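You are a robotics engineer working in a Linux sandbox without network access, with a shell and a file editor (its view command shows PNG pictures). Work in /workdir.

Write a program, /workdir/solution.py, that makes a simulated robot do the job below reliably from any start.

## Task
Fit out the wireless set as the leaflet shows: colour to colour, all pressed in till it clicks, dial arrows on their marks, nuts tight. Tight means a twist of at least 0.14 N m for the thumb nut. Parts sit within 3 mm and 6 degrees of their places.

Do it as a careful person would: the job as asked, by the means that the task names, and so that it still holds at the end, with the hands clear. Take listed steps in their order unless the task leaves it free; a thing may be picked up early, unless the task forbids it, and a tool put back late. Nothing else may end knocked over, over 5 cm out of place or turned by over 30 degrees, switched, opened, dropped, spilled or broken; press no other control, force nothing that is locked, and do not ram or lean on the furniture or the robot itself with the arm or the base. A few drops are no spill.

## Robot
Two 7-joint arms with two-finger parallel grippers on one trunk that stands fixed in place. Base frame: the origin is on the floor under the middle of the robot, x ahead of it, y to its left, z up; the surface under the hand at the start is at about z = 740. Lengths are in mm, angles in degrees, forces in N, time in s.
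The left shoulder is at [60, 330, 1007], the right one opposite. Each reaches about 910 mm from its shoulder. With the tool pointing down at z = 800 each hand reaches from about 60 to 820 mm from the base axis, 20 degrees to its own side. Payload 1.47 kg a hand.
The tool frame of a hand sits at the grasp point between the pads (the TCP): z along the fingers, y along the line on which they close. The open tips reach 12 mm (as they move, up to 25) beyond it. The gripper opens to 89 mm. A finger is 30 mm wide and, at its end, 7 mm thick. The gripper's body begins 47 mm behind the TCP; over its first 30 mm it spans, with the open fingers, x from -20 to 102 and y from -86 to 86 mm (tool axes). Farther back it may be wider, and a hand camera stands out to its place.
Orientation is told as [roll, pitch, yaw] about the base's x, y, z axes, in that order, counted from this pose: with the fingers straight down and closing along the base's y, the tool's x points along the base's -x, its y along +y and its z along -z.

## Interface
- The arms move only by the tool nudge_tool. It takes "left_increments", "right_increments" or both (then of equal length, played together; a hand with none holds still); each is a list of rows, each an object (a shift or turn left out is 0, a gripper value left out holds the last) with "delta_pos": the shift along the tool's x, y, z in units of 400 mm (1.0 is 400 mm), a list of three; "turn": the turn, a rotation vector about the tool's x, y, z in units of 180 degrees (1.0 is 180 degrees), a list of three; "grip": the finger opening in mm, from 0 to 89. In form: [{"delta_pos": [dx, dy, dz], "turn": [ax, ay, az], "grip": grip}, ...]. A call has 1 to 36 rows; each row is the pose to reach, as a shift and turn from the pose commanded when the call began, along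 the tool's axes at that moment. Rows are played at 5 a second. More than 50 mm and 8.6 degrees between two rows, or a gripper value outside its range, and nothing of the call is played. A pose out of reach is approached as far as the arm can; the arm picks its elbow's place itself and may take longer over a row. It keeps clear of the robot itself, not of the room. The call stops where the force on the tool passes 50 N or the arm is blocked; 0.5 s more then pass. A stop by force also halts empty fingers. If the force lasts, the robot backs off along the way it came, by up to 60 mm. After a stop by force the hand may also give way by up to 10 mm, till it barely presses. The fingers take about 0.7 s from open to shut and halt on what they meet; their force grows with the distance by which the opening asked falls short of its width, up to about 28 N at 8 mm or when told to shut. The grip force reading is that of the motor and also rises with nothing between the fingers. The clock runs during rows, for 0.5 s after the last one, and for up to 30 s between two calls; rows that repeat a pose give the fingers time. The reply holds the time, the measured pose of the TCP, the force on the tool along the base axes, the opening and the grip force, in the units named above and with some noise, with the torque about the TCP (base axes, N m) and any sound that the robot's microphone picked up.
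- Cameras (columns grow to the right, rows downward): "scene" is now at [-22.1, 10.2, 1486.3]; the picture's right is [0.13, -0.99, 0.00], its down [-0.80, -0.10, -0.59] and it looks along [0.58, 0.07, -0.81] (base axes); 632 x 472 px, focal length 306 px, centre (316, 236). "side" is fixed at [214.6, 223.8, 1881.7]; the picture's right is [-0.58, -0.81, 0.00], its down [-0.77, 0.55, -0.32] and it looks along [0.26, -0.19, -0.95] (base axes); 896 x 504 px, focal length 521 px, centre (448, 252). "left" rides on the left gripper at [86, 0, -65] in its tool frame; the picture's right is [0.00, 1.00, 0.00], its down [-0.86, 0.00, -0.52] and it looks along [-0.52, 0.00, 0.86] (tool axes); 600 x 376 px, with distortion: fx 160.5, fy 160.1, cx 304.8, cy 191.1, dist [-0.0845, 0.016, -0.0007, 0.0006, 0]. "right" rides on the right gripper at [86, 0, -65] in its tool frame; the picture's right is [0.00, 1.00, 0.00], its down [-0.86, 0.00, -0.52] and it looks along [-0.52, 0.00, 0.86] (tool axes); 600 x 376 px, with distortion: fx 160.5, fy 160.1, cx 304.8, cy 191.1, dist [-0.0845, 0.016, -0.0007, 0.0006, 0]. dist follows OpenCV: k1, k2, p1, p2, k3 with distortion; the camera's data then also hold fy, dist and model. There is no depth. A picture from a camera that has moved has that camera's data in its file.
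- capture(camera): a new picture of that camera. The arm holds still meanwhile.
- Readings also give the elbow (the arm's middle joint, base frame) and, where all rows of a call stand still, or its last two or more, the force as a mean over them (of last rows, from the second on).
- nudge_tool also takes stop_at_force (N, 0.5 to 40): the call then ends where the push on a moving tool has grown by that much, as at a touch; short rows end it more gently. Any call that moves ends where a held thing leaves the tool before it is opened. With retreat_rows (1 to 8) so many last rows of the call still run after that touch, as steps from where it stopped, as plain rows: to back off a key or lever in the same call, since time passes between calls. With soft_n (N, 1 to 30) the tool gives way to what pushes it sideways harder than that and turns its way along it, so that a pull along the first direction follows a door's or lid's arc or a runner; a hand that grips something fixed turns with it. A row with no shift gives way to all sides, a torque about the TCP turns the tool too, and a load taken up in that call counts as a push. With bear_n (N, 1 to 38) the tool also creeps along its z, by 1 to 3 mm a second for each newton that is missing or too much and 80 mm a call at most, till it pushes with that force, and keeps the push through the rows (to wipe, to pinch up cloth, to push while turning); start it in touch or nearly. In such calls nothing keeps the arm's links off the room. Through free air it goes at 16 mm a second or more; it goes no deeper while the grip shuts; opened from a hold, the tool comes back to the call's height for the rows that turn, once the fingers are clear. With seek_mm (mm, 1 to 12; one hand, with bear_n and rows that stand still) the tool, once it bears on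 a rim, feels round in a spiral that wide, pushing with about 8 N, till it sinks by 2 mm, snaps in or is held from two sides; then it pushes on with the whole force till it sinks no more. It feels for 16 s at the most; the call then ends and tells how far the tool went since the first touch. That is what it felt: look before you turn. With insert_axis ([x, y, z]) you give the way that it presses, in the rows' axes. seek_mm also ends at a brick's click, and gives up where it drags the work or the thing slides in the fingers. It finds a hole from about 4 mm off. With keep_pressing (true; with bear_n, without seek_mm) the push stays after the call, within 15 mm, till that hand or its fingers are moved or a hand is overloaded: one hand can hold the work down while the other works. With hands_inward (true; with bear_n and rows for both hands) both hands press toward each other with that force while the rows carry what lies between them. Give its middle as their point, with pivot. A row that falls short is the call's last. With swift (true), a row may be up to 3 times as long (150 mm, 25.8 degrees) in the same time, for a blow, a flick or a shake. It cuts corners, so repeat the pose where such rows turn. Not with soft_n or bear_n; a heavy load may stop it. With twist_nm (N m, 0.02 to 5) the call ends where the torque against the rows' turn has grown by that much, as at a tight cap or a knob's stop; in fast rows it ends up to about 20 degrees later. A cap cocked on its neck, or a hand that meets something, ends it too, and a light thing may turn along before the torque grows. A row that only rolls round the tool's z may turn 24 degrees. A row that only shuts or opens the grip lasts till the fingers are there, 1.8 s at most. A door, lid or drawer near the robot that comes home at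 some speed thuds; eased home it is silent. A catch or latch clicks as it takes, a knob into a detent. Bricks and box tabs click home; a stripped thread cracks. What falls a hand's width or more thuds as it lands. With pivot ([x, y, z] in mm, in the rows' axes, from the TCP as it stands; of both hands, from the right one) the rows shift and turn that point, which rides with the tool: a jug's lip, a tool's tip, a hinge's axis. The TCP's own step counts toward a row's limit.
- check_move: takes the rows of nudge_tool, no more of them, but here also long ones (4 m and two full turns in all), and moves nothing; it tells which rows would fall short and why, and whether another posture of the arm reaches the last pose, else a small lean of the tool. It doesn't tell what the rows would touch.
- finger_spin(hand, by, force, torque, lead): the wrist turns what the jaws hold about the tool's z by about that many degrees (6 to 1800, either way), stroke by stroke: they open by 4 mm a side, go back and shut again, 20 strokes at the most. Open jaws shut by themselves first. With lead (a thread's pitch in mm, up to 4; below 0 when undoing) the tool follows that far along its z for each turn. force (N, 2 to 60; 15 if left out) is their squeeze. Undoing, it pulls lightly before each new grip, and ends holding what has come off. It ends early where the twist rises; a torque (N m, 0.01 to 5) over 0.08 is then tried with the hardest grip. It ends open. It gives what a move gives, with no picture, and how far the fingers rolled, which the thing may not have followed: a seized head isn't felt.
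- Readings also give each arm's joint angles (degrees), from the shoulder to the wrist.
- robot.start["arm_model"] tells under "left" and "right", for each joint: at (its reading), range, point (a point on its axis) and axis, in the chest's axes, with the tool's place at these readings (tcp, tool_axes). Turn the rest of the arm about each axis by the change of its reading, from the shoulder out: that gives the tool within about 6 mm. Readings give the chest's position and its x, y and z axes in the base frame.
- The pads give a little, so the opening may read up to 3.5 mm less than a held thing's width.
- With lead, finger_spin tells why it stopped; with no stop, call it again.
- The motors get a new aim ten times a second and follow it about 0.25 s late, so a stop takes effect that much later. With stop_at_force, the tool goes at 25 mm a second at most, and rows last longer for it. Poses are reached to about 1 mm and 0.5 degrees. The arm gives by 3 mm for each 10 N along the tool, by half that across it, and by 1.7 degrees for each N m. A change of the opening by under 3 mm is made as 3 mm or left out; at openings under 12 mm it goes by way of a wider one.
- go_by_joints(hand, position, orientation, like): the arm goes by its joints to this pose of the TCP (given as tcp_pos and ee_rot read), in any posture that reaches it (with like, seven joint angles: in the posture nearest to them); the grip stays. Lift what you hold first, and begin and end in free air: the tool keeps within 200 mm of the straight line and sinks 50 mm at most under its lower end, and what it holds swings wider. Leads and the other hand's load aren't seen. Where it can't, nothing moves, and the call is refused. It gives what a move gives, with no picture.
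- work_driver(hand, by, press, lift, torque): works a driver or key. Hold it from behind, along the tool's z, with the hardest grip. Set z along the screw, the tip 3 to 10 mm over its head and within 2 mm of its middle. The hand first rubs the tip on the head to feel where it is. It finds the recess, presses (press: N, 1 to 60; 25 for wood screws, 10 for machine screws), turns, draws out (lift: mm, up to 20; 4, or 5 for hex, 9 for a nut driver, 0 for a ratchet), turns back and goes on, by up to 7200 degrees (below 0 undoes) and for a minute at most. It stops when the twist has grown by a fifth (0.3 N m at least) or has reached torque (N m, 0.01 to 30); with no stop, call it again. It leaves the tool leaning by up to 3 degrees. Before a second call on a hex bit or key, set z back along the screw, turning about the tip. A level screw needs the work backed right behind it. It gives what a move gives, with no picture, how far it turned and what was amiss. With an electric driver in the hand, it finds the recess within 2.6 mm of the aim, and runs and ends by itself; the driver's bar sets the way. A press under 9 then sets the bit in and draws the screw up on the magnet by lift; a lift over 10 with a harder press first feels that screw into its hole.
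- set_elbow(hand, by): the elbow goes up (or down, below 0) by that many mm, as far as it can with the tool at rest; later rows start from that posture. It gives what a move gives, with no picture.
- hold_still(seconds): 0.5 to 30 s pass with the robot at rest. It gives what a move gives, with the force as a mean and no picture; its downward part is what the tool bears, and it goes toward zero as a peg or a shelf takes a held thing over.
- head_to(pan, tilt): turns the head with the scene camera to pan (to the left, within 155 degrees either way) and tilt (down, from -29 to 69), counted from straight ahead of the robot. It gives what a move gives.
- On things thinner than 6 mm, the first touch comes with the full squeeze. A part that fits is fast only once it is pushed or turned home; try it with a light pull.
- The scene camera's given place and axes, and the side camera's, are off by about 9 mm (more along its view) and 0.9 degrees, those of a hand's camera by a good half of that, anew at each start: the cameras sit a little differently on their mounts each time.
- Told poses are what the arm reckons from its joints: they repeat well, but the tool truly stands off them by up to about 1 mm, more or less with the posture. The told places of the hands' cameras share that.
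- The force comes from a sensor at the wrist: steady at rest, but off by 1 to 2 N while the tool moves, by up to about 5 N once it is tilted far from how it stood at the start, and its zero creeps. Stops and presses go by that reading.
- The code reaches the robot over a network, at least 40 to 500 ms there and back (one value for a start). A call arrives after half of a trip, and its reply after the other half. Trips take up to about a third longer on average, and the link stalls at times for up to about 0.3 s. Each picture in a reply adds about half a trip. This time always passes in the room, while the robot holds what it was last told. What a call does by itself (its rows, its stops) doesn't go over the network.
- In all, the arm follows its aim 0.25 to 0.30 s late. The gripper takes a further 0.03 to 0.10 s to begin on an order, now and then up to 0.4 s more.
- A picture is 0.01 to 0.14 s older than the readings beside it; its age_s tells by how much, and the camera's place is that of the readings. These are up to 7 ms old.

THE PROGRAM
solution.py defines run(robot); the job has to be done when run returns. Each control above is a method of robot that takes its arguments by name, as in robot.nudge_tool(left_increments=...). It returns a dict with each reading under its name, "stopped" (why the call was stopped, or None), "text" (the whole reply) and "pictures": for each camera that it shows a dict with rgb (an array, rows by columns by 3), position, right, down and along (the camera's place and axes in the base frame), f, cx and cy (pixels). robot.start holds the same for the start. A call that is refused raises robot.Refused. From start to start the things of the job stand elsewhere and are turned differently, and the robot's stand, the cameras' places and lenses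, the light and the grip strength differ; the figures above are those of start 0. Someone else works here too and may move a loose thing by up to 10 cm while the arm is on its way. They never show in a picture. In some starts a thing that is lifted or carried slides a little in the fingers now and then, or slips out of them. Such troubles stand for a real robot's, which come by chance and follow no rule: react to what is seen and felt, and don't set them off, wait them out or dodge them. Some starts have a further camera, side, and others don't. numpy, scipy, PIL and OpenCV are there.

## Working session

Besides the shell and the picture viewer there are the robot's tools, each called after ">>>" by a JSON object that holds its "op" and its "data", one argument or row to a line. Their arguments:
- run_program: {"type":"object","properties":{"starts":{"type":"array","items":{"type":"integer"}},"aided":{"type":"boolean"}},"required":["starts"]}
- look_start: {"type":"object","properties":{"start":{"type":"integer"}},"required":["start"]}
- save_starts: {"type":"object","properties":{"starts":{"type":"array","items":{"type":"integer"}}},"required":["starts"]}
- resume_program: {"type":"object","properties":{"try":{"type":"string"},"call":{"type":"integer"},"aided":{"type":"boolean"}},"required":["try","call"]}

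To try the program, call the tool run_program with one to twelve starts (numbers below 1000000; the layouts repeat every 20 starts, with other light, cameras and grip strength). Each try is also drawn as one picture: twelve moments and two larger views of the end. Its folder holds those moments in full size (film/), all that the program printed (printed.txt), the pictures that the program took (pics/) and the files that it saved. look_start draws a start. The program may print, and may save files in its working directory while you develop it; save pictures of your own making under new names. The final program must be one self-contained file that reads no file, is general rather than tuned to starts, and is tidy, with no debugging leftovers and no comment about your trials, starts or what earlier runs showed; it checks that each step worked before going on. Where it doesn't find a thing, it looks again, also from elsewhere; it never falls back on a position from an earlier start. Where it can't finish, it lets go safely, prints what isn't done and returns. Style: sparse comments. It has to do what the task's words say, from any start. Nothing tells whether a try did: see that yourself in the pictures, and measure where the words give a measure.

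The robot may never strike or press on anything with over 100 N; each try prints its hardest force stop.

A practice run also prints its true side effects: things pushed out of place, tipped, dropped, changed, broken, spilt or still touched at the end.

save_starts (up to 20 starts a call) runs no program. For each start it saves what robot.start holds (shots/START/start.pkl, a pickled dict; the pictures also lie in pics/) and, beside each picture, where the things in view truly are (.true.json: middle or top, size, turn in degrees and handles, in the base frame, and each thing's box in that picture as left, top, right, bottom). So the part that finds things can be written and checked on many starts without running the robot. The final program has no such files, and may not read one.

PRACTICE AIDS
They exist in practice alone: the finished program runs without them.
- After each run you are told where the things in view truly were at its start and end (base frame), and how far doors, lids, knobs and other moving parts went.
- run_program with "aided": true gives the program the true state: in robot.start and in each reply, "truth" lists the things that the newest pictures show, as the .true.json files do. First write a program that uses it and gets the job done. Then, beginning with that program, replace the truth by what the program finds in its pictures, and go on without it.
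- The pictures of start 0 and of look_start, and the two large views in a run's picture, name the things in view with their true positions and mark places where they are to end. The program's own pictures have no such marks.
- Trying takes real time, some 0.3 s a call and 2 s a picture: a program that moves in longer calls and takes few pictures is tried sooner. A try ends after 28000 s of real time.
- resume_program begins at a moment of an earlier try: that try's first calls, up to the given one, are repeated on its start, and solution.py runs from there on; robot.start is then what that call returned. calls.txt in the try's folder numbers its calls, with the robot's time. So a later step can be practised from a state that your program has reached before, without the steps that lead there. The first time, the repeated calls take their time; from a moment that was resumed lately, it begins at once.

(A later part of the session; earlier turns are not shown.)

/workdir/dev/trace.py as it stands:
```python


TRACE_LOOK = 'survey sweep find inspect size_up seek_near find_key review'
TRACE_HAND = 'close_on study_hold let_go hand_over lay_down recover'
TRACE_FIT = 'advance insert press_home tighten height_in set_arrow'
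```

```bash
cd /workdir; wc -l src/*.py; cat mk.sh; nproc; free -g
```

```text
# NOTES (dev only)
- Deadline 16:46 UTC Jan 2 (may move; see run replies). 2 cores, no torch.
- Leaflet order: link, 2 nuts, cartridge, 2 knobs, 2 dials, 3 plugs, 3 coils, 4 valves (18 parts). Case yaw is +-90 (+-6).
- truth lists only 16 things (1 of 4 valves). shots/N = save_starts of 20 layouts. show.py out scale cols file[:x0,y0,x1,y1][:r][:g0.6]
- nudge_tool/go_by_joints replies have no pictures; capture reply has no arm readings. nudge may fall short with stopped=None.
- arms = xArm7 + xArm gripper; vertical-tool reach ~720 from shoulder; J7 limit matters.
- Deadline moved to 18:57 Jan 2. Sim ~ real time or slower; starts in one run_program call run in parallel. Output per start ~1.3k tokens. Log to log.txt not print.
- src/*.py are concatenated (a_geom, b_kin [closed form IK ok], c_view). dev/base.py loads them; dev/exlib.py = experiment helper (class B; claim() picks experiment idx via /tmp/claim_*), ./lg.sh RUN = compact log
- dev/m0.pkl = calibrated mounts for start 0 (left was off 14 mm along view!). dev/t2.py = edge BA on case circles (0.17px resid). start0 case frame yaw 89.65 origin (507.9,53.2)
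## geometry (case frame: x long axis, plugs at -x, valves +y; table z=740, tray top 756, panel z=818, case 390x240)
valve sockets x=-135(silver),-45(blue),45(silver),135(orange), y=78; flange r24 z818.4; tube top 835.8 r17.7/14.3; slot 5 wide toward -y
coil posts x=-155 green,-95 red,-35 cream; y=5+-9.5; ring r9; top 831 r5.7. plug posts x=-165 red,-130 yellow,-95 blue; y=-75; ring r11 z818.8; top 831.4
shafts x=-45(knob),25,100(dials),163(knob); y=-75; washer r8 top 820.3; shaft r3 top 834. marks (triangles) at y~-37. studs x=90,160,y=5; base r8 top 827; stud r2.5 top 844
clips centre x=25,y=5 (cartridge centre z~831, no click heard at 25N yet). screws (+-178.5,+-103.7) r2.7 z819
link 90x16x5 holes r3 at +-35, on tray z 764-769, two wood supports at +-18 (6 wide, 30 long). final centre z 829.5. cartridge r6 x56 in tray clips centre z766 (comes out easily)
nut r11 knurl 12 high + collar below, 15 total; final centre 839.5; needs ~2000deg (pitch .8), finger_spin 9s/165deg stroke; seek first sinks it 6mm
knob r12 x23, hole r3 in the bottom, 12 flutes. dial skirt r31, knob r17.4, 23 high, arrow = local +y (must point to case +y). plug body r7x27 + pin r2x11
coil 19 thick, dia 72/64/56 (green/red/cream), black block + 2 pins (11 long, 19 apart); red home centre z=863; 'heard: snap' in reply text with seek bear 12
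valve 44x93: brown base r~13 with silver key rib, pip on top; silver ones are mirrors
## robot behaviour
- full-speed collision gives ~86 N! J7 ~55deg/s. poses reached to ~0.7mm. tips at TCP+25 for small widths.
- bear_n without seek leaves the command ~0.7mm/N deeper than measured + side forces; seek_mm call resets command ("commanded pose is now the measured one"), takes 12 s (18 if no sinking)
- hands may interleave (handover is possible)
gripper (tool frame): pad 30 wide x37 long, 7 thick at tip(9 from 10 back); tip(w)=12+sqrt(55^2-(35.5-(89-w)/2)^2)-42; knuckle z -18..-45, y w/2-2..w/2+17; linkage corner z-50,y=w/2+40;
 body z<-47: y+-48, x+-20 widening to +-38 at z-140; camera = 20mm cube centred (91.7,0,-74.4) on a stalk => camera-low tilt up to ~42deg on a table, camera-high ~65
   104 src/a_geom.py
    66 src/b_kin.py
    88 src/c_solid.py
    87 src/d_view.py
   149 src/e_case.py
   136 src/f_shape.py
    93 src/g_fit.py
   130 src/h_room.py
   217 src/i_find.py
   201 src/j_arm.py
   119 src/k_grasp.py
   157 src/l_plan.py
   279 src/m_look.py
   356 src/n_job.py
  2182 total
# mk.sh [SUBSETS expr | clean]
cd /workdir; rm -f /tmp/claim_*
cat src/*.py > solution.py
if [ "$1" != clean ]; then (cat dev/trace.py; echo "SUBSETS = ${1:-None}"; cat dev/wrap.py) >> solution.py; fi
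python -c "import ast;ast.parse(open('solution.py').read())"; wc -l solution.py
2
               total        used        free      shared  buff/cache   available
Mem:               3           0           3           0           0           3
Swap:              0           0           0
```

```bash
cd /workdir; cat src/a_geom.py src/b_kin.py src/c_solid.py src/d_view.py
```

```text
"""Fit out the wireless set: link, nuts, cartridge, knobs, dials, plugs, coils, valves."""
import itertools
from contextlib import suppress
from copy import copy
from dataclasses import dataclass, field
from functools import cached_property

import cv2
import numpy as np
from scipy import ndimage
from scipy.optimize import least_squares
from scipy.spatial.transform import Rotation

X, Y, Z = np.eye(3)
HANDS = ("left", "right")
TOOL_DOWN = np.diag([-1.0, 1.0, -1.0])


class Trouble(Exception):
    """A step did not work out."""


# ---------------------------------------------------------------- geometry

def unit(v):
    v = np.asarray(v, float)
    return v / np.maximum(np.linalg.norm(v, axis=-1, keepdims=True), 1e-12)


def dot(a, b):
    return np.sum(np.multiply(a, b), axis=-1)


def wrap(degrees, period=360.0):
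    return (degrees + period / 2) % period - period / 2


def spin(axis, degrees):
    """Rotation matrices about unit axes; both arguments broadcast."""
    axis, angle = np.asarray(axis, float), np.radians(degrees)[..., None, None]
    cross = np.cross(np.eye(3), axis[..., None, :])
    return np.eye(3) + np.sin(angle) * cross + (1 - np.cos(angle)) * (cross @ cross)


def turned(rot, v):
    return np.einsum("...ij,...j->...i", rot, v)


def angle_about(axis, a, b):
    return np.degrees(np.arctan2(dot(axis, np.cross(a, b)), dot(a, b) - dot(axis, a) * dot(axis, b)))


def angle_between(a, b):
    return np.degrees(np.arccos(np.clip(dot(unit(a), unit(b)), -1, 1)))


def align(a, b):
    """The least rotation that takes direction a to direction b."""
    return spin(unit(np.cross(a, b) + 1e-9 * X), angle_between(a, b))


def pose(rot=None, pos=(0, 0, 0)):
    rot, pos = np.eye(3) if rot is None else np.asarray(rot), np.asarray(pos, float)
    out = np.zeros(np.broadcast_shapes(rot.shape[:-2], pos.shape[:-1]) + (4, 4))
    out[..., :3, :3], out[..., :3, 3], out[..., 3, 3] = rot, pos, 1
    return out


def inverse(frame):
    back = np.swapaxes(frame[..., :3, :3], -1, -2)
    return pose(back, -turned(back, frame[..., :3, 3]))


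def carry(frame, points):
    return np.asarray(points) @ np.swapaxes(frame[..., :3, :3], -1, -2) + frame[..., None, :3, 3]


def shifted(frame, shift):
    return pose(frame[..., :3, :3], frame[..., :3, 3] + shift)


def twist(six):
    """A pose from a shift (mm) and a rotation vector (degrees)."""
    return pose(Rotation.from_rotvec(six[3:], degrees=True).as_matrix(), six[:3])


def untwist(frame):
    return np.r_[frame[:3, 3], Rotation.from_matrix(frame[:3, :3]).as_rotvec(degrees=True)]


def between(a, b, share):
    return a @ twist(untwist(inverse(a) @ b) * share)


def from_angles(angles):
    return Rotation.from_euler("xyz", angles, degrees=True).as_matrix() @ TOOL_DOWN


def to_angles(rot):
    m = rot @ TOOL_DOWN
    yaw = np.degrees(np.arctan2(m[1, 0], m[0, 0]))
    m = spin(Z, -yaw) @ m
    return [float(np.degrees(np.arctan2(-m[1, 2], m[1, 1]))), float(np.degrees(np.arctan2(-m[2, 0], m[0, 0]))), float(yaw)]


# ---------------------------------------------------------------- arm kinematics

class Kinematics:
    """Forward and closed-form inverse kinematics of a 7-joint arm with a ball shoulder."""

    def __init__(self, model, chest):
        points, axes, frame = [], [], chest
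        for point, axis, at in zip(model["point"], unit(model["axis"]), model["at"]):
            points.append(carry(frame, [point])[0])
            axes.append(frame[:3, :3] @ axis)
            frame = frame @ self.hinge(np.array(point), axis, -at)
        self.points, self.axes = np.array(points), np.array(axes)
        self.tool = frame @ pose(Rotation.from_matrix(np.array(model["tool_axes"]).T).as_matrix(), model["tcp"])
        self.low, self.high = np.array(model["range"], float).T
        self.shoulder = self.points[0]

    @staticmethod
    def hinge(point, axis, degrees):
        rot = spin(axis, degrees)
        return pose(rot, point - rot @ point)

    def forward(self, q):
        """Tool poses and the seven joints' places for joint angles q[..., 7]."""
        q, frame, places = np.asarray(q, float), np.eye(4), []
        for k in range(7):
            frame = frame @ self.hinge(self.points[k], self.axes[k], q[..., k])
            places.append(turned(frame[..., :3, :3], self.points[k]) + frame[..., :3, 3])
        return frame @ self.tool, np.stack(places, axis=-2)

    def postures(self, tools, step=10.0):
        """All postures for tool poses [n, 4, 4], the last joint sampled: pose index, angles, slack in reach."""
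        w, p = self.axes, self.points
        rolls = np.arange(self.low[6] + 5, self.high[6] - 4, step)
        rest = (tools @ inverse(self.tool))[:, None] @ self.hinge(p[6], w[6], -rolls)
        reach = turned(rest[..., :3, :3], p[4]) + rest[..., :3, 3] - self.shoulder
        upper, fore = self.shoulder - p[3], p[4] - p[3]
        a, b, span = np.linalg.norm(upper), np.linalg.norm(fore), np.linalg.norm(reach, axis=-1)
        index, k = np.nonzero((span < a + b - 1) & (span > 150))
        rest, reach, span, q7 = rest[index, k, :3, :3], reach[index, k], span[index, k], rolls[k]
        middle, folded = (self.low + self.high) / 2, angle_about(w[3], fore, upper)
        q4 = folded + np.sign(wrap(middle[3] - folded)) * np.degrees(np.arccos((a * a + b * b - span ** 2) / (2 * a * b)))
        bend, line, axis6 = spin(w[3], q4), unit(reach), rest @ w[5]
        base = align(bend @ fore - upper, line)
        axis5 = turned(base, bend @ w[4])
        along = dot(axis5, line) * dot(axis6, line)
        c, s = dot(axis5, axis6) - along, dot(np.cross(line, axis5), axis6)
        ratio = -along / np.maximum(np.hypot(c, s), 1e-9)
        found = []
        for side, lean in itertools.product((1, -1), (1, -1)):
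            ball = spin(line, np.degrees(np.arctan2(s, c) + side * np.arccos(np.clip(ratio, -1, 1)))) @ base
            q2 = lean * angle_between(ball @ w[2], w[2])
            tip = spin(w[1], q2)
            q1 = angle_about(w[0], tip @ w[2], ball @ w[2])
            q3 = angle_about(w[2], w[1], turned(np.swapaxes(spin(w[0], q1) @ tip, 1, 2), ball @ w[1]))
            wrist = np.swapaxes(ball @ bend, 1, 2) @ rest
            q5 = angle_about(w[4], w[5], wrist @ w[5])
            q6 = angle_about(w[5], w[4], turned(spin(w[4], -q5), wrist @ w[4]))
            q = wrap(np.c_[q1, q2, q3, q4, q5, q6, q7] - middle) + middle
            good = (np.abs(ratio) <= 1) & (self.margin(q) > 0)
            found.append((index[good], q[good], (a + b - span)[good]))
        return [np.concatenate(column) for column in zip(*found)]

    def margin(self, q):
        return np.min(np.minimum(q - self.low, self.high - q), axis=-1)

# ---------------------------------------------------------------- solids

class Solids:
    """A set of boxes and cylinders (about their z), for clearance and for lines of sight."""

    def __init__(self, frames=(), halves=(), rounded=()):
        self.frames = np.array(frames, float).reshape(-1, 4, 4)
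        self.halves = np.array(halves, float).reshape(-1, 3)
        self.rounded = np.array(rounded, bool)

    def __add__(self, other):
        return Solids(np.r_[self.frames, other.frames], np.r_[self.halves, other.halves], np.r_[self.rounded, other.rounded])

    def __getitem__(self, keep):
        return Solids(self.frames[keep], self.halves[keep], self.rounded[keep])

    def moved(self, frame):
        return Solids(frame @ self.frames, self.halves, self.rounded)

    def grown(self, by):
        return Solids(self.frames, np.maximum(self.halves + by, 0.01), self.rounded)

    def local(self, points):
        back = inverse(self.frames)
        flat = np.reshape(points, (-1, 3)).astype(np.float32)
        return [flat @ back[:, k, :3].T.astype(np.float32) + back[:, k, 3].astype(np.float32) for k in range(3)]

    def distances(self, points):
        x, y, z = np.abs(self.local(points))
        halves = self.halves.astype(np.float32)
        x, y = np.where(self.rounded, np.hypot(x, y), x) - halves[:, 0], np.where(self.rounded, np.float32(-1e4), y - halves[:, 1])
        z = z - halves[:, 2]
        deepest = np.maximum(np.maximum(x, y), z)
        outside = np.sqrt(np.maximum(x, 0) ** 2 + np.maximum(y, 0) ** 2 + np.maximum(z, 0) ** 2)
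        return (outside + np.minimum(deepest, 0)).reshape(np.shape(points)[:-1] + (len(halves),))

    def distance(self, points):
        flat, size = np.reshape(points, (-1, 3)), 100000 // (len(self.halves) + 1)
        nearest = [self.distances(flat[k:k + size]).min(axis=-1, initial=1e3) for k in range(0, len(flat) + 1, size)]
        return np.concatenate(nearest).reshape(np.shape(points)[:-1])

    def near(self, point, reach):
        return self[self.distances(point) < reach]

    def hide(self, points, eye):
        """Whether a solid lies between each point and the eye."""
        start, end = np.array(self.local(points)), np.array(self.local(eye))
        way = end - start + 1e-6
        edges = np.array([(side * self.halves.T[:, None] - start) / way for side in (-1, 1)])
        enter, leave = edges.min(axis=0), edges.max(axis=0)
        a, b = np.sum(way[:2] ** 2, axis=0), np.sum(way[:2] * start[:2], axis=0)
        root = b * b - a * (np.sum(start[:2] ** 2, axis=0) - self.halves[:, 0] ** 2)
        half = np.sqrt(np.maximum(root, 0))
        enter[:2] = np.where(self.rounded, (-b - half) / a, enter[:2])
        leave[:2] = np.where(self.rounded, (-b + half) / a, leave[:2])
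        hit = np.maximum(enter.max(axis=0), 0) < np.minimum(leave.min(axis=0), 1)
        return hit.any(axis=1).reshape(np.shape(points)[:-1])


def box(xs, ys, zs):
    low, high = np.sort([xs, ys, zs], axis=1).T
    return Solids([pose(pos=(low + high) / 2)], [(high - low) / 2], [False])


def post(radius, bottom, top, x=0.0, y=0.0):
    return Solids([pose(pos=[x, y, (bottom + top) / 2])], [[radius, radius, (top - bottom) / 2]], [True])


def union(solids):
    return sum(solids, Solids())


def tip_reach(width):
    """How far the finger tips stand beyond the TCP at this opening."""
    return np.sqrt(55.0 ** 2 - (35.5 - (89 - width) / 2) ** 2) - 30


def gripper_solids(width):
    tip, half = tip_reach(width), width / 2
    solids = box((-21, 21), (-49, 49), (-140, -47))
    for side in (-1, 1):
        solids += box((-15, 15), (side * half, side * (half + 8)), (tip - 42, tip))
        solids += box((-13, 13), (side * (half - 1), side * (half + 17)), (tip - 70, tip - 42))
        solids += box((-10, 10), (side * half, side * (half + 29)), (-75, tip - 53))
        solids += box((-10, 10), (side * half, side * (half + 42)), (-75, tip - 63))
    return solids


# ---------------------------------------------------------------- cameras

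# hue and its leeway (degrees), least and most saturation, least and most lightness; all against plain steel
TONES = {
    "none": (0, 999, 9, 9, 9, 9), "red": (0, 16, 0.5, 9, -9, 9), "blue": (111, 26, 0.24, 9, -9, 9), "green": (-128, 24, 0.3, 9, -9, 9),
    "yellow": (-82, 9, 0.38, 9, -1.4, 9), "brass": (-65, 13, 0.39, 9, -9, 9), "orange": (-46, 12, 0.46, 9, -1.5, 9),
    "copper": (-37, 10, 0.42, 9, -1.6, 9), "cream": (0, 999, -1, 0.15, -0.85, 9), "silver": (0, 999, -1, 0.125, -9, 9),
    "black": (0, 999, -1, 0.14, -9, -0.6), "hole": (0, 999, -1, 9, -9, -0.7), "brown": (-18, 19, 0.14, 0.6, -9, -0.75),
    "pine": (-59, 13, 0.13, 0.42, -0.55, 9), "wood": (-45, 30, 0.11, 0.45, -9, 9), "white": (0, 999, -1, 0.2, -0.7, 9)}
PAINTS, TONE_TABLE = list(TONES), np.array(list(TONES.values()), np.float32).T


def tone(rgb):
    red, green, blue = np.moveaxis(np.log(rgb + np.float32(10)), -1, 0)
    return np.array([(red + green + blue) / 3, red - green, blue - green])


def ramp(value, width):
    return np.clip(0.5 + value / width, 0, 1)


@dataclass(eq=False)
class Camera:
    """How a camera sits off its told place, and the tone in which it shows steel."""
    mount: np.ndarray = field(default_factory=pose)
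    steel: tuple = (5.0, 0.0, 0.0)


class View:
    def __init__(self, camera, picture, tool, width):
        axes = np.column_stack([picture["right"], picture["down"], picture["along"]])
        self.told = pose(Rotation.from_matrix(axes).as_matrix(), picture["position"])
        self.camera, self.tool, self.gripper = camera, tool, gripper_solids(width).grown(1.0).moved(tool)
        self.image = np.asarray(picture["rgb"], np.uint8)
        self.focus = np.array([picture["f"], picture.get("fy", picture["f"])], float)
        self.centre = np.array([picture["cx"], picture["cy"]], float) - 0.5
        self.lens = np.array(picture.get("dist", np.zeros(5)), float)

    @property
    def frame(self):
        return self.told @ self.camera.mount

    @property
    def eye(self):
        return self.frame[:3, 3]

    def project(self, points):
        frame = self.frame
        local = (points - frame[:3, 3]) @ frame[:3, :3]
        depth = np.maximum(local[..., 2], 1e-3)
        x, y = np.clip(local[..., 0] / depth, -5, 5), np.clip(local[..., 1] / depth, -5, 5)
        k1, k2, p1, p2, k3 = self.lens
        r2 = x * x + y * y
        gain = 1 + r2 * (k1 + r2 * (k2 + r2 * k3))
        u = x * gain + 2 * p1 * x * y + p2 * (r2 + 2 * x * x)
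        v = y * gain + 2 * p2 * x * y + p1 * (r2 + 2 * y * y)
        return np.stack([u, v], axis=-1) * self.focus + self.centre

    def shows(self, points, cover=Solids()):
        """Whether points lie in the picture, hidden neither by the cover nor by the camera's own gripper."""
        pixels, size = self.project(points), np.array(self.image.shape[1::-1])
        good = (unit(points - self.eye) @ self.frame[:3, 2] > 0.3) & np.all((pixels > 4) & (pixels < size - 5), axis=-1)
        good[good] = ~(cover + self.gripper).hide(points[good], self.eye)
        return good

    def sample(self, pixels):
        flat = np.asarray(pixels, np.float32).reshape(-1, 2)
        grid = np.r_[flat, np.zeros((1024 - len(flat) % 1024, 2), np.float32)].reshape(-1, 1024, 2)
        values = cv2.remap(self.image, grid, None, cv2.INTER_LINEAR, borderMode=cv2.BORDER_REPLICATE)
        return values.reshape(-1, 3)[:len(flat)].reshape(np.shape(pixels)[:-1] + (3,)).astype(np.float32)

    def tones(self, pixels):
        return [layer - np.float32(steel) for layer, steel in zip(tone(self.sample(pixels)), self.camera.steel)]

    def paint(self, pixels, paints):
        """How well, from 0 to 1, the pixels have these paints (indices into PAINTS)."""
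        light, a, b = self.tones(pixels)
        hue, saturation = np.degrees(np.arctan2(b, a)), np.hypot(a, b)
        middle, leeway, pale, vivid, dark, bright = TONE_TABLE[:, paints]
        tint = 0.22 * np.clip(-light, 0, 0.7) * ramp(0.012 - 0.8 * a - 0.6 * b, 0.03)  # wood colours cream in the shade
        vivid = vivid + tint * (paints == PAINTS.index("cream"))
        redder = 9 * np.clip(-light - 0.4, 0, 1.6) * (paints == PAINTS.index("brass"))
        middle, leeway = middle + redder, leeway + redder
        return (ramp(leeway - np.abs(hue - middle), 10) * ramp(np.minimum(saturation - pale, vivid - saturation), 0.1)
                * ramp(np.minimum(light - dark, bright - light), 0.6))
```

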